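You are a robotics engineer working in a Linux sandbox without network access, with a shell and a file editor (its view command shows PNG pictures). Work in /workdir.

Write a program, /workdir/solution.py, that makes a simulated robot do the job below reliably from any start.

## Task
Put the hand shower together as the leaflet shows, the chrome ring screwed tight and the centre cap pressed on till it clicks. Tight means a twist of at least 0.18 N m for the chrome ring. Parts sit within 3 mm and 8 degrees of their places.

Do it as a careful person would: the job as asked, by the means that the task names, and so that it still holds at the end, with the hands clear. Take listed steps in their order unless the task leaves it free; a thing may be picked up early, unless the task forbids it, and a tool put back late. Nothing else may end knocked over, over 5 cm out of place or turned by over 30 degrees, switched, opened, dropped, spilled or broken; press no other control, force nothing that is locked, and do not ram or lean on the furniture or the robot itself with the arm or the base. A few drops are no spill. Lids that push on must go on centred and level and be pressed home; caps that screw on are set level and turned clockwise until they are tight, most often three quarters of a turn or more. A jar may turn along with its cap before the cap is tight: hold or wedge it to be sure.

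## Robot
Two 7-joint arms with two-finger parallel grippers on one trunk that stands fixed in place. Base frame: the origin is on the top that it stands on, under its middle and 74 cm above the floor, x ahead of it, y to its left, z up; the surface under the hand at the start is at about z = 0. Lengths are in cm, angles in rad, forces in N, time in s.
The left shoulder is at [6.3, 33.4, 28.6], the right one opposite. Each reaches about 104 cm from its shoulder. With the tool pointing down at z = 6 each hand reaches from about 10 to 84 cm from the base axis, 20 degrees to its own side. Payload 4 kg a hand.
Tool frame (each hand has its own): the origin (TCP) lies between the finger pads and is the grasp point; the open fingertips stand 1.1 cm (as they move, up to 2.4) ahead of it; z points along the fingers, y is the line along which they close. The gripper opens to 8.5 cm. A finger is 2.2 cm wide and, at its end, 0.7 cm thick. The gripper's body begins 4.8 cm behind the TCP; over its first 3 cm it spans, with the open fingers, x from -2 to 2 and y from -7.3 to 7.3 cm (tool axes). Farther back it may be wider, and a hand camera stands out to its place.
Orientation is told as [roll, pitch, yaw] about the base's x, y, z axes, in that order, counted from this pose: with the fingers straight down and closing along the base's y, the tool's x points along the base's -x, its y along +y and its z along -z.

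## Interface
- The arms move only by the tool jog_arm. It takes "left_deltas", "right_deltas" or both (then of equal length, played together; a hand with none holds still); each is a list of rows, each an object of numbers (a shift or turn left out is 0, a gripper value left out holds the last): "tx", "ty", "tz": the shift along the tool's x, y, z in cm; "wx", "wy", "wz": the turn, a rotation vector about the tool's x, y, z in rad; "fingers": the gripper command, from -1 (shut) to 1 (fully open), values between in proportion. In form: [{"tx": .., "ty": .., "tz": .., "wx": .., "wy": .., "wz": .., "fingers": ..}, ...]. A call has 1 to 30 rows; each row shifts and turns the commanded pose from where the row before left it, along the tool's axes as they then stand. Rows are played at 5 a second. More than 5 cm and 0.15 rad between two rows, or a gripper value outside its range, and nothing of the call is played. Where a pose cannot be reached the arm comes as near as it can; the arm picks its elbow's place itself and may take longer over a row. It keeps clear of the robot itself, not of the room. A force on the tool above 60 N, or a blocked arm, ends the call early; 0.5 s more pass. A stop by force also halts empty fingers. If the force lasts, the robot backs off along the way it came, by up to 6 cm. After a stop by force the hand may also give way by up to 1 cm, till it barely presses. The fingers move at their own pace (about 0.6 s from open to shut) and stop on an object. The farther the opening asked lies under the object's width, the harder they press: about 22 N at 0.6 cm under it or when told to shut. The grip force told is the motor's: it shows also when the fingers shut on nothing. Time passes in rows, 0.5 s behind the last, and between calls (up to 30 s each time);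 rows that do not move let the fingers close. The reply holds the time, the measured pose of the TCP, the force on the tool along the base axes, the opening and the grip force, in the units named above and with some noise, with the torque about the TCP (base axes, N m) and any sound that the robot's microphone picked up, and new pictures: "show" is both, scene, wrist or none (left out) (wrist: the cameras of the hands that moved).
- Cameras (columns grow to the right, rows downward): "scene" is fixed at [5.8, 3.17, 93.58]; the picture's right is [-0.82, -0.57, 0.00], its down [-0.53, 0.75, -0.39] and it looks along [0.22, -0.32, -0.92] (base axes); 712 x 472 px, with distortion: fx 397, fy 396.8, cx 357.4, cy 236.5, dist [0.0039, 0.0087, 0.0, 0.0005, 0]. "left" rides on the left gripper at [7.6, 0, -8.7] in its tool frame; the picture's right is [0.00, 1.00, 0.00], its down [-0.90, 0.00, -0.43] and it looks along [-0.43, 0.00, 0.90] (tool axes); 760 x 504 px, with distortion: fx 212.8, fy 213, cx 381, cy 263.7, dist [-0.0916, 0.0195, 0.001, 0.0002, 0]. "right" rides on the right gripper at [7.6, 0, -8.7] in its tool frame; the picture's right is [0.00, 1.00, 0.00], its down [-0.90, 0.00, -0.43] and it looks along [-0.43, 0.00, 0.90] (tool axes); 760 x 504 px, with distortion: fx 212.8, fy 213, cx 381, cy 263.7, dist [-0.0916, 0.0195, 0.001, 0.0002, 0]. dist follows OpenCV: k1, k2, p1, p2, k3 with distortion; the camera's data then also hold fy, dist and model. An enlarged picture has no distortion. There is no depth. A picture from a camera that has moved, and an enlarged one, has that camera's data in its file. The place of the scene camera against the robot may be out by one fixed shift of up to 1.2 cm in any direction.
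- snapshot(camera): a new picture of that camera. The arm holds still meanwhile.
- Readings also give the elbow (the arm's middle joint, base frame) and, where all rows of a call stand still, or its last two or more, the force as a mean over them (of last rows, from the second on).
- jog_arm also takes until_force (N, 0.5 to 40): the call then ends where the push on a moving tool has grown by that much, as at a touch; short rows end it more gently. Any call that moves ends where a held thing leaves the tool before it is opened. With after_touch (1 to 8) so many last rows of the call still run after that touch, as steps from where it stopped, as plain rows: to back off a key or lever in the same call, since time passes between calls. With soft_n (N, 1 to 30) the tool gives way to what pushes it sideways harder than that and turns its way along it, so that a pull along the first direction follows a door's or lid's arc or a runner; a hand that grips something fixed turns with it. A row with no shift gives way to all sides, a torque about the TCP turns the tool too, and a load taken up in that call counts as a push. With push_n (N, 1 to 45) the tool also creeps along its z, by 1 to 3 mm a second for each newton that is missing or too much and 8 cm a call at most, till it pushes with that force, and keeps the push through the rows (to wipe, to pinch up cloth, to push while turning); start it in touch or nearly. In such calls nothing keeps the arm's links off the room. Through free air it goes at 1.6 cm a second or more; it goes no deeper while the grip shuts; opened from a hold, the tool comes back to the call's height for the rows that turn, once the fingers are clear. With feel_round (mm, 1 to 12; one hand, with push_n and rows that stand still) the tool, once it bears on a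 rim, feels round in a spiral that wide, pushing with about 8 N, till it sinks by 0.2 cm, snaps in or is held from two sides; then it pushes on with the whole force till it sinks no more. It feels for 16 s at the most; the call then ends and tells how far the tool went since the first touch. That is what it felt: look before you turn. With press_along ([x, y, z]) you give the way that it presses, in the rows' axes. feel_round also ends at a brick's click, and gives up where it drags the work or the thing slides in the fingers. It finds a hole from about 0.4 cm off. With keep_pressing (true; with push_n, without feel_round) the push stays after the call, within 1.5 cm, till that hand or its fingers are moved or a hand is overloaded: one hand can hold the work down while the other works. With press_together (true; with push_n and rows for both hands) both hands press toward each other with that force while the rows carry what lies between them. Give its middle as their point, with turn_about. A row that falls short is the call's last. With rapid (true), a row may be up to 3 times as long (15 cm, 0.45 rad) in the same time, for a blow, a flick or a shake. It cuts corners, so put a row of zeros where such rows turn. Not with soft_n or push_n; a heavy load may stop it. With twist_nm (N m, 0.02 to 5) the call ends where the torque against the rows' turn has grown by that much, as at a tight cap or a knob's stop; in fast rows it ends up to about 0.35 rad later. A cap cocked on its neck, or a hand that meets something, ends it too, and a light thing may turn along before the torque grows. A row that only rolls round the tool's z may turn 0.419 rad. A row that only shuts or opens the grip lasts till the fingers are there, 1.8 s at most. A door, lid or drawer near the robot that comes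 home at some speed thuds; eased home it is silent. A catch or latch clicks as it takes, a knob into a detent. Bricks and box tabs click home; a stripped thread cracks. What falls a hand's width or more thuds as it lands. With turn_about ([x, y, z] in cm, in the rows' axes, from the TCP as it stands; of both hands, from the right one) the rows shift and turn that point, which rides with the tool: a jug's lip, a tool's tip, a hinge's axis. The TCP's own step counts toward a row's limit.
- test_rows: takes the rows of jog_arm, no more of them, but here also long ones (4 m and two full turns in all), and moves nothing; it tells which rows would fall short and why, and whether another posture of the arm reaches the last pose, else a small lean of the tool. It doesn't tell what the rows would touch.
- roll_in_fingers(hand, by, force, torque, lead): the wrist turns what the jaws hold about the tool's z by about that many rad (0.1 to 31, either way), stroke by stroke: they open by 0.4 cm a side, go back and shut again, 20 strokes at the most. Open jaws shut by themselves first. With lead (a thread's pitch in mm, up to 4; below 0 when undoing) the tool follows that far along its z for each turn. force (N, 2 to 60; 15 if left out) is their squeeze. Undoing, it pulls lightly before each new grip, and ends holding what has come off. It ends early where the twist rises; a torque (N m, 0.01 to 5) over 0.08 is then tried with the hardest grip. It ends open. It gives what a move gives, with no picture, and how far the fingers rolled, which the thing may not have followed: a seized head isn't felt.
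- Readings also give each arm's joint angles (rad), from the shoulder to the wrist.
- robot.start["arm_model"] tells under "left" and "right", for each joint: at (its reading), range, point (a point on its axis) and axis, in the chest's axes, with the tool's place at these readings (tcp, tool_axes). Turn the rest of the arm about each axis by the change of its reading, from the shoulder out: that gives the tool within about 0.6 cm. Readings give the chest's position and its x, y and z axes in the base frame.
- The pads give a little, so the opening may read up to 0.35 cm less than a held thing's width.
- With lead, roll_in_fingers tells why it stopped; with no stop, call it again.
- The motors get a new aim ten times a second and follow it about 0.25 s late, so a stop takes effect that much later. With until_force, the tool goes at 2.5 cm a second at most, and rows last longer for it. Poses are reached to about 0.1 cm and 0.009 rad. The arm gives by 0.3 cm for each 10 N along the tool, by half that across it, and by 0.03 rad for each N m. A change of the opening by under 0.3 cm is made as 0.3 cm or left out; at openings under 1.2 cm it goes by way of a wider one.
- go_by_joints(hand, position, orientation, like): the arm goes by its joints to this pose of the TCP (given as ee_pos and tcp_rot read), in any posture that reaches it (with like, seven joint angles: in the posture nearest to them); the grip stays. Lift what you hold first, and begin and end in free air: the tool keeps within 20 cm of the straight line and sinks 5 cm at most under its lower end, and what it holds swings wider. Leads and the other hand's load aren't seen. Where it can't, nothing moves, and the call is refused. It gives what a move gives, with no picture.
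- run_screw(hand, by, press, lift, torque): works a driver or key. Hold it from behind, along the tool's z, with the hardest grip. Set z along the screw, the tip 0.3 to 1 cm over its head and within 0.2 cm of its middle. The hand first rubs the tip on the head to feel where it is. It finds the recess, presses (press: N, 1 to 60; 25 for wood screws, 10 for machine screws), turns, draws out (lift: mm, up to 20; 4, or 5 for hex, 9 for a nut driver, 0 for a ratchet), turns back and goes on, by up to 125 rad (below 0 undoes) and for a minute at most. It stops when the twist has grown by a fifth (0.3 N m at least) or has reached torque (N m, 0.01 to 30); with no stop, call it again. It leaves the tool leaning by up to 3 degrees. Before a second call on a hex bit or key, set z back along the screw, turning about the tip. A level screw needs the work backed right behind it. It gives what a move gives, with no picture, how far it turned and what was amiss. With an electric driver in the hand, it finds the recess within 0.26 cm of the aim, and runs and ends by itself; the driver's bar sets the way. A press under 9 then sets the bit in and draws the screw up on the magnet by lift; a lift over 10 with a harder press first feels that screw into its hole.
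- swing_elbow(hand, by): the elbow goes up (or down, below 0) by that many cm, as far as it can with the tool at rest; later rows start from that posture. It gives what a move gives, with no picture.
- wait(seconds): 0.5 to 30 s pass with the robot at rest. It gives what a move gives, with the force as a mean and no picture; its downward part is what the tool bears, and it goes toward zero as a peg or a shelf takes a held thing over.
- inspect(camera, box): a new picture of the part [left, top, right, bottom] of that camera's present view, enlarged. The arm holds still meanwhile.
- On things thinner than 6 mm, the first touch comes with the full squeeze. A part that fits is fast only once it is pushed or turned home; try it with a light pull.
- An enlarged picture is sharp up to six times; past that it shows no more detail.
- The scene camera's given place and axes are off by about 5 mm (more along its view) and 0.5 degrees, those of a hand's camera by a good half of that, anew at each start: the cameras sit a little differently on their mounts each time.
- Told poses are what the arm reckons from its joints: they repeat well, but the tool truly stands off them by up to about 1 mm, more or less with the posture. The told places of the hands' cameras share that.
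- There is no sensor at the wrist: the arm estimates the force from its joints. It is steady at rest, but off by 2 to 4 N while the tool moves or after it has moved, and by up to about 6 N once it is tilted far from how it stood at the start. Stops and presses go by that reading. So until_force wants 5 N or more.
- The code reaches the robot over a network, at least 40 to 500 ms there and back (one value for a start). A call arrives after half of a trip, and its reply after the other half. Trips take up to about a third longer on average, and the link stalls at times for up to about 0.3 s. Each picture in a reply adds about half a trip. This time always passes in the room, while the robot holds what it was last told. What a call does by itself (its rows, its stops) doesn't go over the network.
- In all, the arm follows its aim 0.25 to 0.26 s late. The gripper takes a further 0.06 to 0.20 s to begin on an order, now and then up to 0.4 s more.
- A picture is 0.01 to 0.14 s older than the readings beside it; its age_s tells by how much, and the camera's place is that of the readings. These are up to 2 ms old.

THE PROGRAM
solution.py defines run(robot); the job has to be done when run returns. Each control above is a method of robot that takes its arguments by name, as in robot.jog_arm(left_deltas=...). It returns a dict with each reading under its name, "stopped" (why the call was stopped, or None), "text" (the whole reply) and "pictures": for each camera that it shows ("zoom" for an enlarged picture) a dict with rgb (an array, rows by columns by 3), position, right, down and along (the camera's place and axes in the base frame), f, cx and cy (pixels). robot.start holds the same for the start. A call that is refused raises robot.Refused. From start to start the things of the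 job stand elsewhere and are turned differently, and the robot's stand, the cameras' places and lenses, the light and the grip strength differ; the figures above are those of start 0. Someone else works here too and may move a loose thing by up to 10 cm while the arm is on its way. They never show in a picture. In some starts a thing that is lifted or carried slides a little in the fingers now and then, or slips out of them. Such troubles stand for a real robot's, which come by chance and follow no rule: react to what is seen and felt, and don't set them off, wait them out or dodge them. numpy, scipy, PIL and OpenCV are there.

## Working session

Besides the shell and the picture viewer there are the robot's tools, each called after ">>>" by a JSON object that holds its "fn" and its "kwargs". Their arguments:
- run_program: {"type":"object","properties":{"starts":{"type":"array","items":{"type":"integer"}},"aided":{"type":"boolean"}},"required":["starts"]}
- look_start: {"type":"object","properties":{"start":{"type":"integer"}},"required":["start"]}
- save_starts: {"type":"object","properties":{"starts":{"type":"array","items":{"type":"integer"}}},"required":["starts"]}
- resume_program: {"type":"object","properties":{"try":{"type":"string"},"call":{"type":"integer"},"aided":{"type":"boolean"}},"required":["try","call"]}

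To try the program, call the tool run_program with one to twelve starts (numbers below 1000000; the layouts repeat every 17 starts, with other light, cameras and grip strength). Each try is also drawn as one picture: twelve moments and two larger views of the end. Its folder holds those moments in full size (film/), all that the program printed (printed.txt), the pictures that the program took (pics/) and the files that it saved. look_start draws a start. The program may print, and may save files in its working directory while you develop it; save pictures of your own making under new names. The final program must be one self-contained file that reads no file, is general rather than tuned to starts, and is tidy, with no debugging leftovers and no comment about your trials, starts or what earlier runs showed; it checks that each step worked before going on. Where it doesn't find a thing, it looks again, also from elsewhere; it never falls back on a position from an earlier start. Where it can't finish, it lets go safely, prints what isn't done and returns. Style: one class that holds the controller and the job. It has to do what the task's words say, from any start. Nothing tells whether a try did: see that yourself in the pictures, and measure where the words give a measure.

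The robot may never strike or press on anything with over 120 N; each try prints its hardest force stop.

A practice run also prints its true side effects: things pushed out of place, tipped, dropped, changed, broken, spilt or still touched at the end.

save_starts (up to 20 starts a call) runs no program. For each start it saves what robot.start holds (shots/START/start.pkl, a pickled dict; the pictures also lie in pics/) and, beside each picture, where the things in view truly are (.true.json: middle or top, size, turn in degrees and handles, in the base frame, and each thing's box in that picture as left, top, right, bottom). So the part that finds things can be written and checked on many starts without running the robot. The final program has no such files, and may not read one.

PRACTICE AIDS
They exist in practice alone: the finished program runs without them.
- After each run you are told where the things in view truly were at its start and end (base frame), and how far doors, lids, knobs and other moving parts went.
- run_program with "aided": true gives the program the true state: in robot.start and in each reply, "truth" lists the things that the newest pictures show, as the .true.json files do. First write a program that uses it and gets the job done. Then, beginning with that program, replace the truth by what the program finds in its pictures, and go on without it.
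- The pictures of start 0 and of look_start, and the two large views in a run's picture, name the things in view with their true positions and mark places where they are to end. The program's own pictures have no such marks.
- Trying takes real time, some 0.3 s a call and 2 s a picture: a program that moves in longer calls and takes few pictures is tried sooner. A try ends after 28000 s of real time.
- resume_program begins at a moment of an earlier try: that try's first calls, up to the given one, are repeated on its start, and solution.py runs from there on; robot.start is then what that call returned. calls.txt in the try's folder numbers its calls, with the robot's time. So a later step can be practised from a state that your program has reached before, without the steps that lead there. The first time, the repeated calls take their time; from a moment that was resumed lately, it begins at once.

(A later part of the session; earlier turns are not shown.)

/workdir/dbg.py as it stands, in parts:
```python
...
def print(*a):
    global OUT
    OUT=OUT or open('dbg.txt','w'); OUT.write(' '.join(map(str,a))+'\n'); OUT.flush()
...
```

>>> {"fn": "run_program", "kwargs": {"starts": [46,47,48,49,50,51,52,53,54,55,56,57]}}

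```text
start 46: the program ran to its end; ended at 699 s after 419 calls; force stops 0; side effects: none; picture: runs/036_start46/film.png
truly, at the start (base frame, cm): shower handle middle [37.5, 4.0, 3.4], turned -40.0 degrees; seal ring middle [80.7, -10.9, 1.3], turned 180.0 degrees; inlet strainer middle [72.8, -16.9, 0.8], turned -24.0 degrees; diverter disc middle [75.4, 14.6, 0.5], turned 22.0 degrees; pulse wheel middle [53.6, 14.2, 0.5], turned 20.0 degrees; spray chamber middle [54.7, -3.5, 0.7], turned 165.0 degrees; nozzle plate middle [73.0, -11.0, 1.4], turned 180.0 degrees; chrome ring middle [51.0, -11.6, 1.8], turned 70.0 degrees; centre cap middle [30.3, -11.8, 0.6], turned -174.0 degrees; leaflet middle [62.3, -30.9, 13.3], turned 178.0 degrees
truly, at the end (base frame, cm): shower handle middle [37.9, 4.6, 3.4], turned -42.0 degrees; diverter disc middle [31.9, 10.0, 3.5], turned -43.0 degrees; pulse wheel middle [32.0, 10.0, 4.5], turned 17.0 degrees; spray chamber middle [31.9, 10.1, 4.7], turned 140.0 degrees; nozzle plate middle [31.9, 10.1, 5.5], turned 142.0 degrees; chrome ring middle [31.9, 10.0, 4.2], turned 64.0 degrees; centre cap middle [31.9, 10.0, 6.5], turned 170.0 degrees; leaflet middle [62.3, -30.9, 13.3], turned 178.0 degrees
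Mishap: the seal ring slipped out of the fingers.

start 47: the program ran to its end; ended at 967 s after 730 calls; force stops 0; side effects: none; picture: runs/036_start47/film.png
truly, at the start (base frame, cm): shower handle middle [32.7, 10.8, 3.4], turned -117.0 degrees; seal ring middle [79.7, -10.9, 1.3], turned 180.0 degrees; inlet strainer middle [57.5, -0.5, 0.8], turned 127.0 degrees; diverter disc middle [72.4, 9.5, 0.5], turned -131.0 degrees; pulse wheel middle [81.6, -0.3, 0.5], turned -172.0 degrees; spray chamber middle [56.5, -11.4, 0.7], turned -104.0 degrees; nozzle plate middle [73.0, -11.0, 1.4], turned 180.0 degrees; chrome ring middle [48.8, 5.2, 1.8], turned 110.0 degrees; centre cap middle [21.0, -2.1, 0.6], turned 99.0 degrees; leaflet middle [66.8, -31.0, 13.3], turned -165.0 degrees
truly, at the end (base frame, cm): shower handle middle [44.9, -3.5, 3.4], turned -110.0 degrees; seal ring middle [47.6, 4.1, 2.2], turned 165.0 degrees; inlet strainer middle [48.1, 5.4, 3.1], turned 179.0 degrees; diverter disc middle [47.6, 4.1, 3.5], turned -108.0 degrees; spray chamber middle [47.6, 4.1, 4.7], turned -108.0 degrees; nozzle plate middle [47.6, 4.1, 5.6], turned -115.0 degrees; chrome ring middle [47.6, 4.1, 4.6], turned 105.0 degrees; centre cap middle [21.0, -2.1, 0.6], turned 99.0 degrees; leaflet middle [66.8, -31.0, 13.3], turned -165.0 degrees
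Mishap: the nozzle plate slipped out of the fingers.
Mishap: the nozzle plate slipped out of the fingers.
Mishap: the chrome ring stops 0.4 cm above its seat.
Mishap: the chrome ring is no longer where it was seen.
Mishap: not found: chrome ring.
Mishap: the chrome ring is no longer where it was seen.
Mishap: not found: chrome ring.
Mishap: not found: chrome ring.
Mishap: the chrome ring is no longer where it was seen.
Mishap: not found: chrome ring.
Giving up: too many mishaps in one step. Not done: chrome ring, centre cap.

start 48: the program ran to its end; ended at 571 s after 408 calls; force stops 0; side effects: none; picture: runs/036_start48/film.png
truly, at the start (base frame, cm): shower handle middle [36.7, -12.5, 3.4], turned -53.0 degrees; seal ring middle [21.1, 14.7, 1.3], turned -45.0 degrees; inlet strainer middle [33.3, -20.4, 0.8], turned -1.0 degrees; diverter disc middle [32.0, 6.3, 0.5], turned -85.0 degrees; pulse wheel middle [18.1, -18.6, 0.5], turned 174.0 degrees; spray chamber middle [52.9, -13.2, 0.7], turned -137.0 degrees; nozzle plate middle [26.9, 10.3, 1.4], turned -42.0 degrees; chrome ring middle [41.1, 2.0, 1.8], turned 20.0 degrees; centre cap middle [51.9, -27.2, 0.6], turned 164.0 degrees; leaflet middle [52.1, 17.0, 13.3], turned -51.0 degrees
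truly, at the end (base frame, cm): shower handle middle [37.3, -12.3, 3.4], turned -52.0 degrees; seal ring middle [32.3, -6.0, 2.2], turned -58.0 degrees; inlet strainer middle [31.5, -5.0, 3.1], turned 52.0 degrees; diverter disc middle [32.3, -6.0, 3.5], turned -54.0 degrees; spray chamber middle [32.3, -6.0, 4.7], turned 122.0 degrees; nozzle plate middle [32.3, -6.0, 5.5], turned -49.0 degrees; chrome ring middle [32.3, -6.0, 4.2], turned 4.0 degrees; centre cap middle [32.3, -6.0, 6.5], turned 173.0 degrees; leaflet middle [52.1, 17.0, 13.3], turned -51.0 degrees
Mishap: the inlet strainer is no longer under the fingers.
Mishap: the nozzle plate is no longer where it was seen.

start 49: the program ran to its end; ended at 1091 s after 732 calls; force stops 0; side effects: none; picture: runs/036_start49/film.png
truly, at the start (base frame, cm): shower handle middle [50.7, 10.0, 3.4], turned -79.0 degrees; seal ring middle [19.0, 11.0, 1.3], turned 0.0 degrees; inlet strainer middle [43.1, 11.0, 0.8], turned -29.0 degrees; diverter disc middle [37.2, 11.0, 0.5], turned 117.0 degrees; pulse wheel middle [29.1, -7.9, 0.5], turned -144.0 degrees; spray chamber middle [60.6, 9.9, 0.7], turned -33.0 degrees; nozzle plate middle [27.0, 11.0, 1.4], turned 0.0 degrees; chrome ring middle [69.7, 12.9, 1.8], turned -46.0 degrees; centre cap middle [80.1, -11.4, 0.6], turned 46.0 degrees; leaflet middle [43.7, 33.3, 13.3], turned 0.0 degrees
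truly, at the end (base frame, cm): shower handle middle [50.5, 9.8, 3.4], turned -78.0 degrees; seal ring middle [48.9, 17.7, 2.2], turned -4.0 degrees; diverter disc middle [48.9, 17.6, 3.5], turned -73.0 degrees; pulse wheel middle [48.9, 17.7, 4.5], turned -72.0 degrees; spray chamber middle [48.9, 17.6, 4.7], turned -71.0 degrees; nozzle plate middle [49.7, 21.0, 2.2], turned -26.0 degrees; chrome ring middle [69.7, 12.9, 1.8], turned -46.0 degrees; centre cap middle [80.1, -11.4, 0.6], turned 46.0 degrees; leaflet middle [43.7, 33.3, 13.3], turned 0.0 degrees
Mishap: the diverter disc slipped out of the fingers.
Mishap: the diverter disc is no longer under the fingers.
Mishap: the nozzle plate slipped out of the fingers.
Mishap: the nozzle plate slipped out of the fingers.
Mishap: not found: nozzle plate.
Mishap: not found: nozzle plate.
Mishap: not found: nozzle plate.
Mishap: the nozzle plate is no longer where it was seen.
Mishap: not found: nozzle plate.
Mishap: not found: nozzle plate.
Giving up: too many mishaps in one step. Not done: nozzle plate, chrome ring, centre cap.

start 50: the program ran to its end; ended at 880 s after 454 calls; force stops 0; side effects: none; picture: runs/036_start50/film.png
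truly, at the start (base frame, cm): shower handle middle [16.3, -30.7, 3.4], turned 89.0 degrees; seal ring middle [31.0, 1.0, 1.3], turned -90.0 degrees; inlet strainer middle [24.1, -29.0, 0.8], turned -119.0 degrees; diverter disc middle [12.2, -12.6, 0.5], turned -130.0 degrees; pulse wheel middle [42.9, -1.7, 0.5], turned 5.0 degrees; spray chamber middle [32.9, -21.4, 0.7], turned -163.0 degrees; nozzle plate middle [29.9, -7.0, 1.4], turned -95.0 degrees; chrome ring middle [23.5, -51.0, 1.8], turned -32.0 degrees; centre cap middle [27.0, -24.9, 0.6], turned -13.0 degrees; leaflet middle [52.5, -28.8, 13.3], turned -99.0 degrees
truly, at the end (base frame, cm): shower handle middle [45.6, 7.9, 3.4], turned 149.0 degrees; seal ring middle [52.6, 3.8, 2.2], turned -90.0 degrees; inlet strainer middle [53.7, 3.1, 3.1], turned -41.0 degrees; pulse wheel middle [52.6, 3.8, 4.5], turned 52.0 degrees; spray chamber middle [52.6, 3.8, 4.7], turned 148.0 degrees; nozzle plate middle [52.5, 3.8, 5.5], turned -32.0 degrees; chrome ring middle [52.6, 3.8, 4.2], turned 23.0 degrees; centre cap middle [52.6, 3.8, 6.5], turned 30.0 degrees; leaflet middle [52.5, -28.8, 13.3], turned -99.0 degrees
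Mishap: the fingers met something on the way down to the handle.

start 51: the program ran to its end; ended at 670 s after 452 calls; force stops 0; side effects: none; picture: runs/036_start51/film.png
truly, at the start (base frame, cm): shower handle middle [20.5, -18.8, 3.4], turned 132.0 degrees; seal ring middle [36.0, 6.0, 1.3], turned -90.0 degrees; inlet strainer middle [44.1, -16.5, 0.8], turned -159.0 degrees; diverter disc middle [21.2, 8.5, 0.5], turned -74.0 degrees; pulse wheel middle [27.8, 5.0, 0.5], turned -76.0 degrees; spray chamber middle [37.0, -26.3, 0.7], turned -40.0 degrees; nozzle plate middle [36.3, -1.9, 1.4], turned -87.0 degrees; chrome ring middle [35.7, -36.3, 1.8], turned -53.0 degrees; centre cap middle [30.9, -53.4, 0.6], turned 124.0 degrees; leaflet middle [58.9, -31.5, 13.3], turned -88.0 degrees
truly, at the end (base frame, cm): shower handle middle [25.2, -11.5, 3.4], turned 145.0 degrees; seal ring middle [31.8, -16.1, 2.2], turned -42.0 degrees; inlet strainer middle [32.9, -16.9, 3.1], turned -140.0 degrees; diverter disc middle [31.8, -16.1, 3.5], turned 146.0 degrees; pulse wheel middle [31.8, -16.1, 4.5], turned -72.0 degrees; spray chamber middle [31.8, -16.2, 4.7], turned -32.0 degrees; nozzle plate middle [31.8, -16.2, 5.5], turned -32.0 degrees; chrome ring middle [31.8, -16.2, 4.2], turned -70.0 degrees; centre cap middle [31.8, -16.2, 6.5], turned 120.0 degrees; leaflet middle [58.9, -31.5, 13.3], turned -88.0 degrees
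Mishap: the seal ring slipped out of the fingers.
Mishap: the seal ring slipped out of the fingers.
Mishap: the seal ring has shifted in the fingers.
Mishap: the nozzle plate is no longer where it was seen.

start 52: the program ran to its end; ended at 593 s after 389 calls; force stops 0; side effects: none; picture: runs/036_start52/film.png
truly, at the start (base frame, cm): shower handle middle [44.1, -10.8, 3.4], turned -165.0 degrees; seal ring middle [46.0, 16.0, 1.3], turned -90.0 degrees; inlet strainer middle [55.3, 9.0, 0.8], turned -61.0 degrees; diverter disc middle [26.3, 23.2, 0.5], turned -17.0 degrees; pulse wheel middle [37.8, -1.3, 0.5], turned 162.0 degrees; spray chamber middle [27.7, -25.8, 0.7], turned 46.0 degrees; nozzle plate middle [45.5, 8.4, 1.4], turned -90.0 degrees; chrome ring middle [44.0, -34.0, 1.8], turned -101.0 degrees; centre cap middle [22.1, -7.9, 0.6], turned -167.0 degrees; leaflet middle [67.7, -13.7, 13.3], turned -90.0 degrees
truly, at the end (base frame, cm): shower handle middle [44.9, -11.2, 3.4], turned -163.0 degrees; seal ring middle [52.6, -8.9, 2.2], turned -91.0 degrees; diverter disc middle [52.6, -8.9, 3.5], turned -162.0 degrees; pulse wheel middle [52.5, -8.9, 4.5], turned 150.0 degrees; spray chamber middle [52.5, -8.9, 4.7], turned 16.0 degrees; nozzle plate middle [52.5, -8.9, 5.5], turned -164.0 degrees; chrome ring middle [52.6, -8.9, 4.2], turned -80.0 degrees; centre cap middle [52.6, -8.9, 6.5], turned -164.0 degrees; leaflet middle [67.7, -13.7, 13.3], turned -90.0 degrees

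start 53: the program ran to its end; ended at 586 s after 364 calls; force stops 0; side effects: none; picture: runs/036_start53/film.png
truly, at the start (base frame, cm): shower handle middle [56.1, 15.1, 3.4], turned 100.0 degrees; seal ring middle [76.0, -6.0, 1.3], turned 180.0 degrees; inlet strainer middle [76.1, -13.4, 0.8], turned -19.0 degrees; diverter disc middle [71.5, 15.2, 0.5], turned -107.0 degrees; pulse wheel middle [58.6, -8.4, 0.5], turned 63.0 degrees; spray chamber middle [39.3, 2.5, 0.7], turned 44.0 degrees; nozzle plate middle [68.0, -6.0, 1.4], turned 180.0 degrees; chrome ring middle [19.8, -1.1, 1.8], turned 28.0 degrees; centre cap middle [36.3, 13.5, 0.6], turned -78.0 degrees; leaflet middle [50.1, -27.0, 13.3], turned -170.0 degrees
truly, at the end (base frame, cm): shower handle middle [56.1, 15.3, 3.4], turned 101.0 degrees; seal ring middle [57.7, 7.4, 2.2], turned 176.0 degrees; diverter disc middle [57.7, 7.5, 3.5], turned 100.0 degrees; pulse wheel middle [57.7, 7.5, 4.5], turned 53.0 degrees; spray chamber middle [57.7, 7.5, 4.7], turned 100.0 degrees; nozzle plate middle [57.6, 7.5, 5.5], turned 99.0 degrees; chrome ring middle [57.7, 7.4, 4.2], turned 10.0 degrees; centre cap middle [57.7, 7.4, 6.5], turned -82.0 degrees; leaflet middle [50.1, -27.0, 13.3], turned -170.0 degrees

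start 54: the program ran to its end; ended at 460 s after 318 calls; force stops 0; side effects: none; picture: runs/036_start54/film.png
truly, at the start (base frame, cm): shower handle middle [18.8, -14.8, 3.4], turned 86.0 degrees; seal ring middle [21.2, 15.6, 1.3], turned -45.0 degrees; inlet strainer middle [37.0, 7.3, 0.8], turned -176.0 degrees; diverter disc middle [9.5, 20.7, 0.5], turned -116.0 degrees; pulse wheel middle [34.2, 26.4, 0.5], turned -62.0 degrees; spray chamber middle [46.4, -17.3, 0.7], turned 147.0 degrees; nozzle plate middle [26.9, 9.9, 1.4], turned -45.0 degrees; chrome ring middle [60.0, -28.6, 1.8], turned 90.0 degrees; centre cap middle [39.9, -20.0, 0.6], turned 173.0 degrees; leaflet middle [59.4, 10.5, 13.3], turned -46.0 degrees
truly, at the end (base frame, cm): shower handle middle [25.2, -7.9, 3.4], turned 148.0 degrees; seal ring middle [32.0, -12.1, 2.2], turned -92.0 degrees; inlet strainer middle [33.1, -12.9, 3.1], turned -161.0 degrees; diverter disc middle [23.6, 11.5, 1.6], turned -134.0 degrees; pulse wheel middle [34.2, 26.4, 0.5], turned -62.0 degrees; spray chamber middle [46.4, -17.3, 0.7], turned 147.0 degrees; nozzle plate middle [27.0, 9.8, 1.4], turned -43.0 degrees; chrome ring middle [60.0, -28.6, 1.8], turned 90.0 degrees; centre cap middle [39.9, -20.0, 0.6], turned 173.0 degrees; leaflet middle [59.4, 10.5, 13.3], turned -46.0 degrees
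Mishap: the seal ring slipped out of the fingers.
Mishap: the diverter disc slipped out of the fingers.
Mishap: the diverter disc is no longer where it was seen.
Mishap: the diverter disc is no longer where it was seen.
Mishap: the diverter disc is no longer where it was seen.
Mishap: the diverter disc is no longer where it was seen.
Mishap: the diverter disc is no longer where it was seen.
Mishap: the diverter disc is no longer where it was seen.
Mishap: the diverter disc is no longer where it was seen.
Giving up: too many mishaps in one step. Not done: diverter disc, pulse wheel, spray chamber, nozzle plate, chrome ring, centre cap.

start 55: the program ran to its end; ended at 616 s after 446 calls; force stops 0; side effects: none; picture: runs/036_start55/film.png
truly, at the start (base frame, cm): shower handle middle [19.7, -12.6, 3.4], turned 85.0 degrees; seal ring middle [36.0, 6.0, 1.3], turned -90.0 degrees; inlet strainer middle [25.9, -22.3, 0.8], turned 88.0 degrees; diverter disc middle [23.6, 17.0, 0.5], turned -7.0 degrees; pulse wheel middle [35.4, 14.4, 0.5], turned 147.0 degrees; spray chamber middle [17.8, -52.5, 0.7], turned 71.0 degrees; nozzle plate middle [36.0, -2.0, 1.4], turned -90.0 degrees; chrome ring middle [31.5, -54.7, 1.8], turned -126.0 degrees; centre cap middle [29.1, -36.8, 0.6], turned 161.0 degrees; leaflet middle [56.1, -25.6, 13.3], turned -97.0 degrees
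truly, at the end (base frame, cm): shower handle middle [25.1, -11.9, 3.4], turned 149.0 degrees; seal ring middle [32.1, -16.1, 2.2], turned -93.0 degrees; inlet strainer middle [33.1, -16.8, 3.1], turned 136.0 degrees; diverter disc middle [32.0, -16.1, 3.5], turned 148.0 degrees; pulse wheel middle [32.0, -16.0, 4.5], turned 142.0 degrees; nozzle plate middle [32.0, -16.1, 5.5], turned -34.0 degrees; chrome ring middle [32.0, -16.1, 4.2], turned -141.0 degrees; centre cap middle [32.0, -16.1, 6.5], turned 160.0 degrees; leaflet middle [56.1, -25.6, 13.3], turned -97.0 degrees
Mishap: the diverter disc left the view of the right camera.

start 56: the program ran to its end; ended at 670 s after 456 calls; force stops 0; side effects: none; picture: runs/036_start56/film.png
truly, at the start (base frame, cm): shower handle middle [45.1, -11.6, 3.4], turned -6.0 degrees; seal ring middle [14.0, 6.0, 1.3], turned 0.0 degrees; inlet strainer middle [49.5, 10.1, 0.8], turned 117.0 degrees; diverter disc middle [28.4, -2.7, 0.5], turned 125.0 degrees; pulse wheel middle [40.5, 12.2, 0.5], turned 152.0 degrees; spray chamber middle [58.6, -1.7, 0.7], turned -94.0 degrees; nozzle plate middle [22.3, 6.6, 1.4], turned 2.0 degrees; chrome ring middle [60.8, 12.5, 1.8], turned -104.0 degrees; centre cap middle [61.8, -13.4, 0.6], turned 56.0 degrees; leaflet middle [45.9, 28.9, 13.3], turned 4.0 degrees
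truly, at the end (base frame, cm): shower handle middle [45.0, -11.2, 3.4], turned -8.0 degrees; seal ring middle [37.0, -10.0, 2.2], turned -5.0 degrees; diverter disc middle [37.0, -10.0, 3.5], turned -8.0 degrees; pulse wheel middle [37.0, -10.0, 4.5], turned 175.0 degrees; spray chamber middle [37.0, -10.0, 4.7], turned -7.0 degrees; nozzle plate middle [37.0, -10.0, 5.5], turned -3.0 degrees; chrome ring middle [37.0, -10.0, 4.2], turned -111.0 degrees; centre cap middle [37.0, -10.0, 6.5], turned 67.0 degrees; leaflet middle [45.9, 28.9, 13.3], turned 4.0 degrees
Mishap: the diverter disc stops 2.9 cm above its seat.
Mishap: the chrome ring slipped out of the fingers.

start 57: the program crashed; ended at 404 s after 257 calls; force stops 0; side effects: shower diverter is still touched; picture: runs/036_start57/film.png
truly, at the start (base frame, cm): shower handle middle [57.6, -1.2, 3.4], turned -168.0 degrees; seal ring middle [19.4, 10.3, 1.3], turned -2.0 degrees; inlet strainer middle [54.2, -19.3, 0.8], turned 145.0 degrees; diverter disc middle [27.8, -7.9, 0.5], turned 174.0 degrees; pulse wheel middle [43.0, -3.2, 0.5], turned 83.0 degrees; spray chamber middle [68.0, 11.4, 0.7], turned -106.0 degrees; nozzle plate middle [27.0, 11.0, 1.4], turned 0.0 degrees; chrome ring middle [83.4, 2.1, 1.8], turned -40.0 degrees; centre cap middle [38.9, -0.2, 0.6], turned 13.0 degrees; leaflet middle [54.8, 28.6, 13.3], turned -3.0 degrees
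truly, at the end (base frame, cm): shower handle middle [58.1, -0.5, 3.4], turned -155.0 degrees; seal ring middle [66.8, 1.6, 2.7], turned 18.0 degrees; inlet strainer middle [66.6, 3.5, 3.1], turned 149.0 degrees; diverter disc middle [59.6, 5.4, 10.4], turned -165.0 degrees; pulse wheel middle [43.0, -3.2, 0.5], turned 83.0 degrees; spray chamber middle [68.0, 11.4, 0.7], turned -106.0 degrees; nozzle plate middle [27.0, 11.0, 1.4], turned 0.0 degrees; chrome ring middle [83.4, 2.1, 1.8], turned -40.0 degrees; centre cap middle [38.9, -0.2, 0.6], turned 13.0 degrees; leaflet middle [54.8, 28.6, 13.3], turned -3.0 degrees
Mishap: the diverter disc stops 0.3 cm above its seat.
Mishap: the diverter disc stops 0.3 cm above its seat.
Mishap: the right hand did not get where it was sent (it fell short).
Traceback (most recent call last):
  File "solution.py", line 1162, in run
    ShowerAssembly(robot).run()
    ~~~~~~~~~~~~~~~~~~~~~~~~~^^
  File "solution.py", line 1153, in run
    self.insist(self.fit, name)
    ~~~~~~~~~~~^^^^^^^^^^^^^^^^
  File "solution.py", line 1138, in insist
    self.free_hands()
    ~~~~~~~~~~~~~~~^^
  File "solution.py", line 1129, in free_hands
    goals = self.free_places(load.name, 10)
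  File "solution.py", line 871, in free_places
    near = self.place[name] if name in self.place else self.place[HANDLE]
                                                       ~~~~~~~~~~^^^^^^^^
KeyError: 'handle'
```

```bash
cd /workdir && ls runs/036_start47 runs/036_start47/film; ls runs/036_start47/pics | wc -l; ls runs/036_start47/pics | head -8; sed -n 1,12p runs/036_start47/calls.txt; cat mont.py
```

```text
runs/036_start47:
calls.txt
film
film.png
pics
printed.txt
solution.py

runs/036_start47/film:
00_0s.png
01_37s.png
02_70s.png
03_107s.png
04_155s.png
05_222s.png
06_309s.png
07_430s.png
08_608s.png
09_713s.png
10_835s.png
11_967s.png
620
000_left.json
000_left.png
000_right.json
000_right.png
000_scene.json
000_scene.png
006_zoom.json
006_zoom.png
1 3.1 s go_by_joints
2 4.6 s swing_elbow
3 6.7 s go_by_joints
4 9.0 s jog_arm
5 9.2 s inspect
6 9.7 s inspect
7 10.0 s inspect
8 10.4 s inspect
9 10.9 s inspect
10 11.2 s inspect
11 11.7 s inspect
12 12.1 s inspect
import cv2,numpy as np,sys,glob,os
def mont(files,out,cols=2,w=712,gamma=1.0):
    ims=[]
    for x in files:
        im=cv2.imread(x) if isinstance(x,str) else x
        h=int(w*2/3)
        s=min(w/im.shape[1],h/im.shape[0])
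        im=cv2.resize(im,None,fx=s,fy=s,interpolation=cv2.INTER_AREA if s<1 else cv2.INTER_CUBIC)
        c=np.zeros((h,w,3),np.uint8); c[:min(h,im.shape[0]),:min(w,im.shape[1])]=im[:h,:w]
        if gamma!=1: c=(255*(c/255.)**gamma).astype(np.uint8)
        if isinstance(x,str): cv2.putText(c,os.path.basename(x)[:-4],(4,16),0,0.55,(0,255,255),1)
        ims.append(c)
    while len(ims)%cols: ims.append(ims[0]*0)
    cv2.imwrite(out,np.vstack([np.hstack(ims[i:i+cols]) for i in range(0,len(ims),cols)]))
if __name__=='__main__':
    cols=int(sys.argv[1]); w=int(sys.argv[2]); g=float(sys.argv[3])
    mont(sys.argv[4:],'/workdir/v/a.png',cols,w,g)
```

View /workdir/runs/036_start57/film.png

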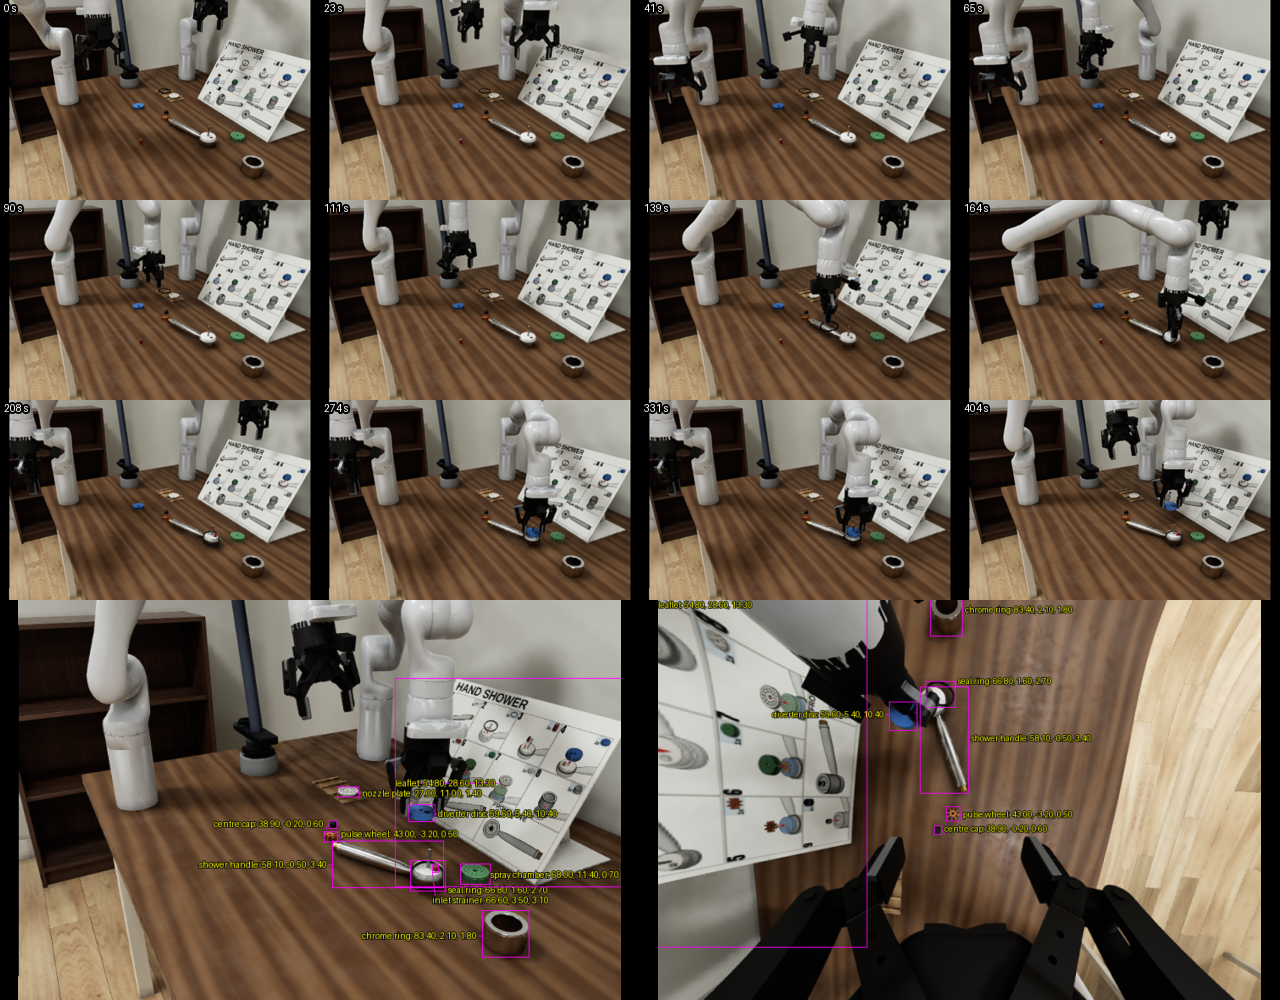

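```bash
cd /workdir && awk '$2>135 && $2<290' runs/036_start57/calls.txt | tr '\n' ';' | cut -c1-3000; ls runs/036_start57/pics/*.png | xargs -n1 basename | tr '\n' ' '
```

```text
100 136.2 s jog_arm;101 138.7 s jog_arm;102 138.8 s inspect;103 140.7 s jog_arm;104 140.8 s inspect;105 142.0 s jog_arm;106 142.8 s jog_arm;107 143.6 s jog_arm;108 144.4 s jog_arm;109 145.2 s jog_arm;110 146.6 s jog_arm;111 148.1 s jog_arm;112 149.1 s jog_arm;113 150.1 s jog_arm;114 151.6 s jog_arm;115 151.7 s inspect;116 153.9 s jog_arm;117 155.5 s jog_arm;118 155.6 s inspect;119 156.0 s inspect;120 158.0 s jog_arm;121 158.1 s inspect;122 160.1 s jog_arm;123 160.1 s inspect;124 161.5 s jog_arm;125 163.6 s jog_arm;126 164.4 s jog_arm;127 165.2 s jog_arm;128 166.0 s jog_arm;129 166.8 s jog_arm;130 169.6 s jog_arm;131 170.8 s jog_arm;132 173.3 s jog_arm;133 174.5 s jog_arm;134 174.6 s inspect;135 176.3 s jog_arm;136 176.4 s inspect;137 178.3 s jog_arm;138 179.3 s jog_arm;139 180.1 s jog_arm;140 181.1 s jog_arm;141 182.1 s jog_arm;142 184.6 s jog_arm;143 184.7 s inspect;144 186.7 s jog_arm;145 186.8 s inspect;146 188.4 s jog_arm;147 189.2 s jog_arm;148 190.0 s jog_arm;149 191.0 s jog_arm;150 191.8 s jog_arm;151 194.0 s jog_arm;152 196.6 s jog_arm;153 198.0 s jog_arm;154 199.0 s jog_arm;155 200.8 s jog_arm;156 203.1 s jog_arm;157 203.2 s inspect;158 206.6 s jog_arm;159 208.4 s jog_arm;160 211.6 s jog_arm;161 213.6 s jog_arm;162 214.8 s jog_arm;163 214.9 s inspect;164 216.6 s jog_arm;165 216.8 s inspect;166 218.6 s jog_arm;167 219.6 s jog_arm;168 220.4 s jog_arm;169 222.1 s jog_arm;170 223.1 s jog_arm;171 226.2 s jog_arm;172 227.4 s jog_arm;173 227.5 s inspect;174 229.3 s jog_arm;175 229.4 s inspect;176 230.6 s jog_arm;177 231.4 s jog_arm;178 232.2 s jog_arm;179 233.0 s jog_arm;180 233.8 s jog_arm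;181 235.8 s jog_arm;182 238.3 s jog_arm;183 256.9 s jog_arm;184 273.8 s jog_arm;185 274.8 s jog_arm;186 276.5 s jog_arm;187 277.5 s jog_arm;188 280.8 s jog_arm;189 282.3 s jog_arm;190 286.9 s jog_arm;191 288.1 s jog_arm;192 289.1 s jog_arm;
000_left.png 000_right.png 000_scene.png 008_zoom.png 009_zoom.png 010_zoom.png 011_zoom.png 012_zoom.png 013_zoom.png 014_zoom.png 015_zoom.png 016_zoom.png 017_zoom.png 021_zoom.png 025_zoom.png 026_zoom.png 027_zoom.png 028_zoom.png 029_zoom.png 033_zoom.png 034_zoom.png 044_zoom.png 046_zoom.png 048_zoom.png 053_zoom.png 056_zoom.png 058_zoom.png 064_zoom.png 067_zoom.png 069_zoom.png 079_zoom.png 082_zoom.png 084_zoom.png 089_zoom.png 094_zoom.png 096_zoom.png 101_zoom.png 103_zoom.png 105_zoom.png 113_zoom.png 115_zoom.png 124_zoom.png 126_zoom.png 138_zoom.png 142_zoom.png 143_zoom.png 145_zoom.png 147_zoom.png 160_zoom.png 162_zoom.png 170_zoom.png 172_zoom.png 185_zoom.png 192_zoom.png 194_zoom.png 203_zoom.png 205_zoom.png 230_zoom.png 232_zoom.png 240_zoom.png 243_zoom.png 265_zoom.png 267_zoom.png 276_zoom.png 280_zoom.png 281_zoom.png 283_zoom.png 288_zoom.png 291_zoom.png 292_zoom.png 
```

```bash
cd /workdir && P=runs/036_start57/pics; python3 mont.py 3 430 0.8 $P/124_zoom.png $P/126_zoom.png $P/138_zoom.png $P/142_zoom.png $P/143_zoom.png $P/145_zoom.png $P/160_zoom.png $P/172_zoom.png $P/185_zoom.png $P/203_zoom.png $P/230_zoom.png $P/292_zoom.png
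```

```text
(no output)
```

View /workdir/v/a.png

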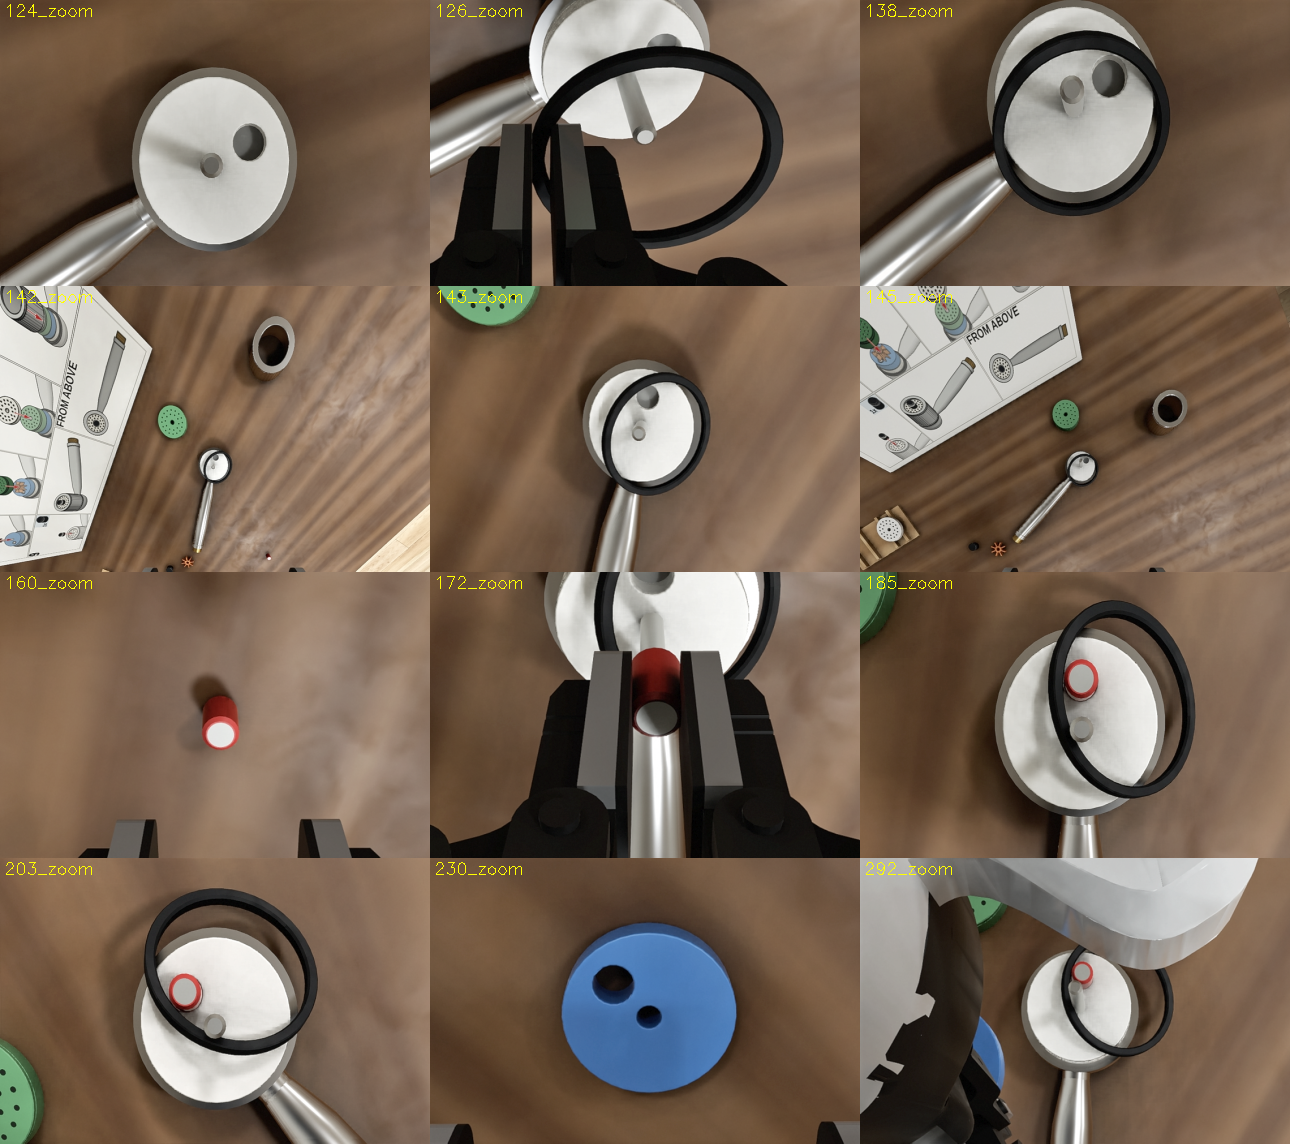

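```bash
cd /workdir && python3 - <<'E'
import cv2,numpy as np
ims=[cv2.imread(f'runs/036_start{k}/film.png')[600:1000] for k in (47,49,54)]
cv2.imwrite('v/a.png',np.vstack(ims))
E
for k in 47 49 54; do ls runs/036_start$k/pics/*.png | xargs -n1 basename | sed 's/_zoom.png//' | tr '\n' ' ' | cut -c1-1100; echo; done
```

```text
000_left.png 000_right.png 000_scene.png 006 007 008 009 010 011 012 013 015 016 017 018 019 020 025 028 029 030 031 032 036 037 038 039 040 047 049 052 056 059 062 065 068 070 084 086 089 094 096 099 104 106 108 114 116 125 127 140 154 157 166 168 180 187 189 199 201 212 217 219 239 241 249 251 259 262 264 274 276 288 292 294 308 309 312 315 328 329 336 338 346 349 356 359 361 369 371 389 395 396 399 400 401 402 405 406 407 408 410 411 412 413 419 422 426 427 428 429 431 432 433 434 437 438 439 440 443 444 445 446 452 453 454 455 459 460 461 462 466 467 469 470 471 473 474 475 476 479 480 481 482 487 488 490 491 492 494 495 496 497 504 505 506 507 510 511 516 522 523 524 525 527 528 529 530 534 535 536 537 540 541 542 543 549 550 552 553 554 561 562 563 564 566 567 568 569 574 575 576 577 579 580 581 582 591 592 593 594 596 597 598 599 603 604 609 610 615 616 617 620 621 622 623 628 629 631 632 634 635 636 637 642 643 644 645 648 649 650 651 653 654 655 656 662 663 664 665 670 671 672 673 677 678 680 681 682 683 686 687 688 689 692 693 694 695 701 702 704 705 710 711 714 720 721 722

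000_left.png 000_right.png 000_scene.png 008 009 010 011 012 013 014 015 016 017 018 020 021 022 023 024 028 030 031 032 033 034 036 037 038 042 043 044 048 050 052 059 061 063 067 077 079 086 088 090 097 099 101 106 109 111 121 123 130 132 146 165 167 180 182 192 196 199 214 215 220 222 230 231 235 237 247 249 261 267 269 281 283 294 298 300 308 310 325 330 332 349 350 353 356 364 375 377 380 384 390 396 402 403 406 407 409 410 412 413 415 416 417 420 421 422 423 425 426 431 432 433 437 438 440 445 448 455 460 463 464 466 467 469 470 471 474 475 476 478 479 480 483 484 485 486 488 491 492 493 497 498 501 503 505 512 518 521 522 524 525 527 528 529 531 532 533 536 537 538 541 542 543 544 547 548 552 553 557 558 561 563 565 570 578 585 586 587 589 590 592 593 594 595 597 598 600 601 602 609 610 611 612 618 619 620 626 627 638 645 647 648 651 653 658 664 668 669 671 672 673 675 676 679 680 681 682 684 685 686 692 693 694 695 702 708 709 710 716 717 719 724 726 735 740 746 747 749 750 752 753 754 756 757 758 760 761 762 763 770 771 772 773 779 780 781 787 788 789 

000_left.png 000_right.png 000_scene.png 007 008 009 010 011 013 014 015 016 017 018 019 020 021 022 025 026 027 028 036 040 057 058 076 078 081 085 087 089 093 095 099 106 110 112 117 121 123 128 130 132 140 141 143 168 170 183 184 187 189 198 200 210 224 226 234 236 246 255 257 270 271 278 287 288 291 299 300 303 310 311 314 324 325 330 341 342 345 352 353 356 
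```

View /workdir/v/a.png

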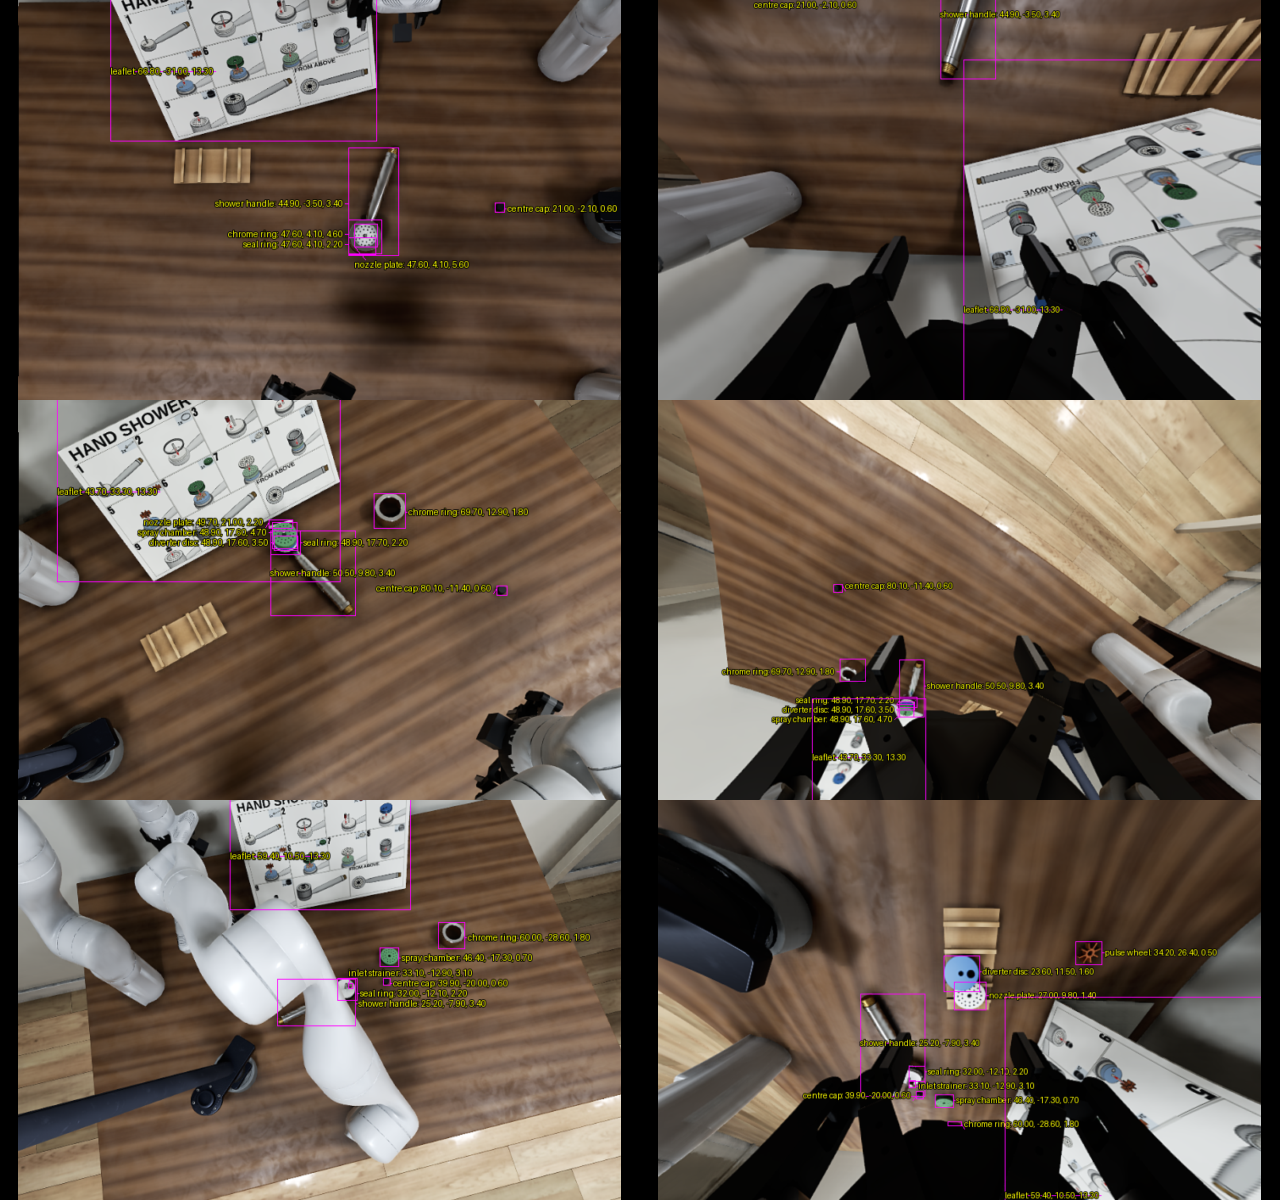

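```bash
cd /workdir && ls runs | sed 's/_start.*//' | uniq -c | tr '\n' ' '; echo; python3 - <<'E'
import glob,re,numpy as np
n=0
for f in sorted(glob.glob('runs/0[23]*/dbg.txt')):
    L=open(f).read().split('\n')
    for i,l in enumerate(L):
        m=re.search(r'measure_load (.*?) \[.*err \[(.*?)\] tilt (\d+)',l)
        if m:
            n+=1; e=np.array(m.group(2).split(),float); t=int(m.group(3))
            if abs(e[2])>.12 or t>1 or np.hypot(*e[:2])>.16: print(f[5:-8],m.group(1),e,t,re.sub(r'\s+',' ',L[i+1])[-40:])
        if 'SLIP' in l: print('    ',f[5:-8],re.sub(r'\s+',' ',l))
print(n)
E
```

```text
      1 002       1 003       1 004       1 005       1 006       1 007       1 008       1 009       1 010       1 011       1 012       1 013       1 014       1 015       1 016       1 017       1 018       1 019       1 020       1 021       1 023       1 024      12 025       1 026       3 027       1 028       4 029      12 030       1 031       1 032       7 033      12 034       1 035      12 036 
027_start1 seal ring [ 0.04 -0.19 -0.04  0.  ] 0 00] load change [-0.14 0.09 0.03 0. 0. ]
027_start1 pulse wheel [-0.04 -0.18  0.02  0.  ] 0 195] load change [0.01 0.02 0.03 0. 0. ]
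027_start1 nozzle plate [-0.16  0.01 -0.05  1.  ] 0 2] load change [ 0.06 -0.04 0.01 0. 0. ]
027_start1 chrome ring [-0.06 -0.17 -0.03  0.  ] 0 09] load change [-0.04 0.02 0.02 0. 0. ]
029_start2 seal ring [ 0.03  0.01 -1.26  0.  ] 12 1] load change [-0.54 0.17 -0.11 0. 0. ]
029_start2 pulse wheel [-0.14  0.1  -0.03  0.  ] 0 89 t251] load change [0.01 0. 0. 0. 0. ]
030_start10 seal ring [-0.04  0.04 -0.75  0.  ] 7 ] load change [-0.04 -0.08 -0.01 0. 0. ]
030_start10 inlet strainer [-0.15  0.06 -0.05  0.  ] 0 1] load change [-0.15 -0.04 0.02 0. 0. ]
030_start10 inlet strainer [-0.2   0.08 -0.02  0.  ] 0 0] load change [-0.11 -0.05 0.01 0. 0. ]
030_start10 diverter disc [ 0.02 -0.26 -0.01  1.06] 0 oad change [-0.04 -0.05 -0.02 -0.01 0. ]
030_start10 nozzle plate [-0.11 -0.24 -0.05  0.  ] 0 ] load change [-0.04 -0.04 -0.02 0. 0. ]
030_start10 chrome ring [-0.17 -0.14 -0.    0.  ] 0 05] load change [-0.12 -0.07 -0. 0. 0. ]
030_start12 seal ring [ 0.21 -0.06 -0.04  0.  ] 0 8] load change [ 0.15 -0.05 0.02 0. 0. ]
030_start13 seal ring [-0.07  0.32 -0.68  0.  ] 15 9] load change [-0.77 -0.2 -0.14 0. 0. ]
030_start13 nozzle plate [ 0.05  0.06 -0.14 -1.  ] 1 45] load change [-0.01 0.07 0.01 0. 0. ]
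030_start15 spray chamber [-0.17  0.09 -0.12  0.  ] 0 ] load change [ 0.06 -0.01 -0.02 0. 0. ]
030_start3 inlet strainer [-0.19  0.07  0.02  0.  ] 0 25] load change [-0.04 0.11 0.06 0. 0. ]
030_start3 centre cap [-0.18 -0.1  -0.04  0.  ] 0 83] load change [-0.04 0.11 0.05 0. 0. ]
030_start6 seal ring [ 0.08 -0.04 -0.06  0.  ] 5 107] load change [0.11 0.01 0.03 0. 0. ]
     033_start11 [224 t330] SLIP spray chamber [ 19.87 -12.64 8.46 -2.24 0. ] since grip 4.4 s
     033_start11 [266 t383] SLIP nozzle plate [ 27.93 -15.97 12.71 -1.02 0. ] since grip 5.2 s
     033_start16 [99 t157] SLIP handle [ 16.7 -26.9 5.61 1.53 -0.3 ] since grip 1.6 s
033_start16 inlet strainer [ 0.15 -0.07  0.25  0.  ] 0 ] load change [ 0.15 -0.04 -0.03 0. 0. ]
033_start16 pulse wheel [-0.3   0.22 -0.43 -1.  ] 0 04] load change [-0.27 0.01 0.01 0. 0. ]
033_start16 nozzle plate [-0.12 -0.05 -0.13 -1.  ] 0 8] load change [-0.07 -0.02 0.02 0. 0. ]
033_start16 centre cap [-0.06 -0.01  0.08  0.  ] 5 25] load change [ 0.33 -0.04 -0. 0. 0. ]
     033_start6 [96 t120] SLIP seal ring [16.92 10.86 6.16 1.31 0. ] since grip 0.8 s
033_start6 seal ring [-0.04 -0.18 -0.15  0.  ] 1 147] load change [0.07 0.01 0.04 0. 0. ]
033_start6 centre cap [0.17 0.   0.14 0.  ] 5 34] load change [-0.69 0.01 0.03 0. 0. ]
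     033_start8 [107 t130] SLIP handle [ 23.04 -15.49 5.29 -2.16 0. ] since grip 1.3 s
033_start8 pulse wheel [-0.14  0.09  0.   -0.  ] 0 333] load change [0.08 0.07 0.03 0. 0. ]
033_start8 spray chamber [-0.08  0.08 -0.17  0.  ] 1 380] load change [0.06 0.07 0.03 0. 0. ]
033_start8 centre cap [-0.14  0.08  0.04  0.  ] 1 602] load change [0.12 0.07 0.04 0. 0. ]
034_start35 diverter disc [ 0.17  0.01 -0.03  1.22] 1 ] load change [-0.04 0.03 -0.01 -0. 0. ]
034_start36 seal ring [ 0.12 -0.06 -0.4   0.  ] 4 4] load change [-0.51 0.09 -0.08 0. 0. ]
034_start36 inlet strainer [ 0.09 -0.2  -0.06  0.  ] 0 4] load change [ 0.01 -0.04 0.02 0. 0. ]
034_start36 nozzle plate [ 0.   -0.11 -0.13  0.21] 0 296] load change [-0.01 -0.04 0. 0. 0. ]
     034_start37 [100 t160] SLIP handle [ 19.05 -15.5 5.39 -1.68 0. ] since grip 1.3 s
034_start37 spray chamber [0.03 0.04 0.25 0.14] 0 470] load change [0.09 0.02 0.04 0. 0. ]
034_start41 inlet strainer [ 0.05 -0.16 -0.05  0.  ] 0 9] load change [-0.07 -0.04 0.04 0. 0. ]
034_start41 spray chamber [ 0.19 -0.01 -0.09  0.01] 0 ] load change [-0.12 0.02 -0.02 -0. 0. ]
034_start41 nozzle plate [ 0.17  0.01 -0.01  0.34] 0 0] load change [-0.11 0.01 -0.08 0. 0. ]
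034_start41 chrome ring [ 0.2  -0.05  0.06  0.  ] 0 0] load change [-0.11 0.03 -0.04 0. 0. ]
     034_start45 [176 t292] SLIP diverter disc [26.36 -0.76 7.9 0.83 0. ] since grip 3.5 s
034_start45 diverter disc [ 0.11 -0.05 -0.06  0.31] 180 347] load change [ 0.01 0. 0.01 -0. 0. ]
     034_start45 [282 t465] SLIP nozzle plate [ 25.86 -15.72 14.48 -0.55 0. ] since grip 4.2 s
219
```

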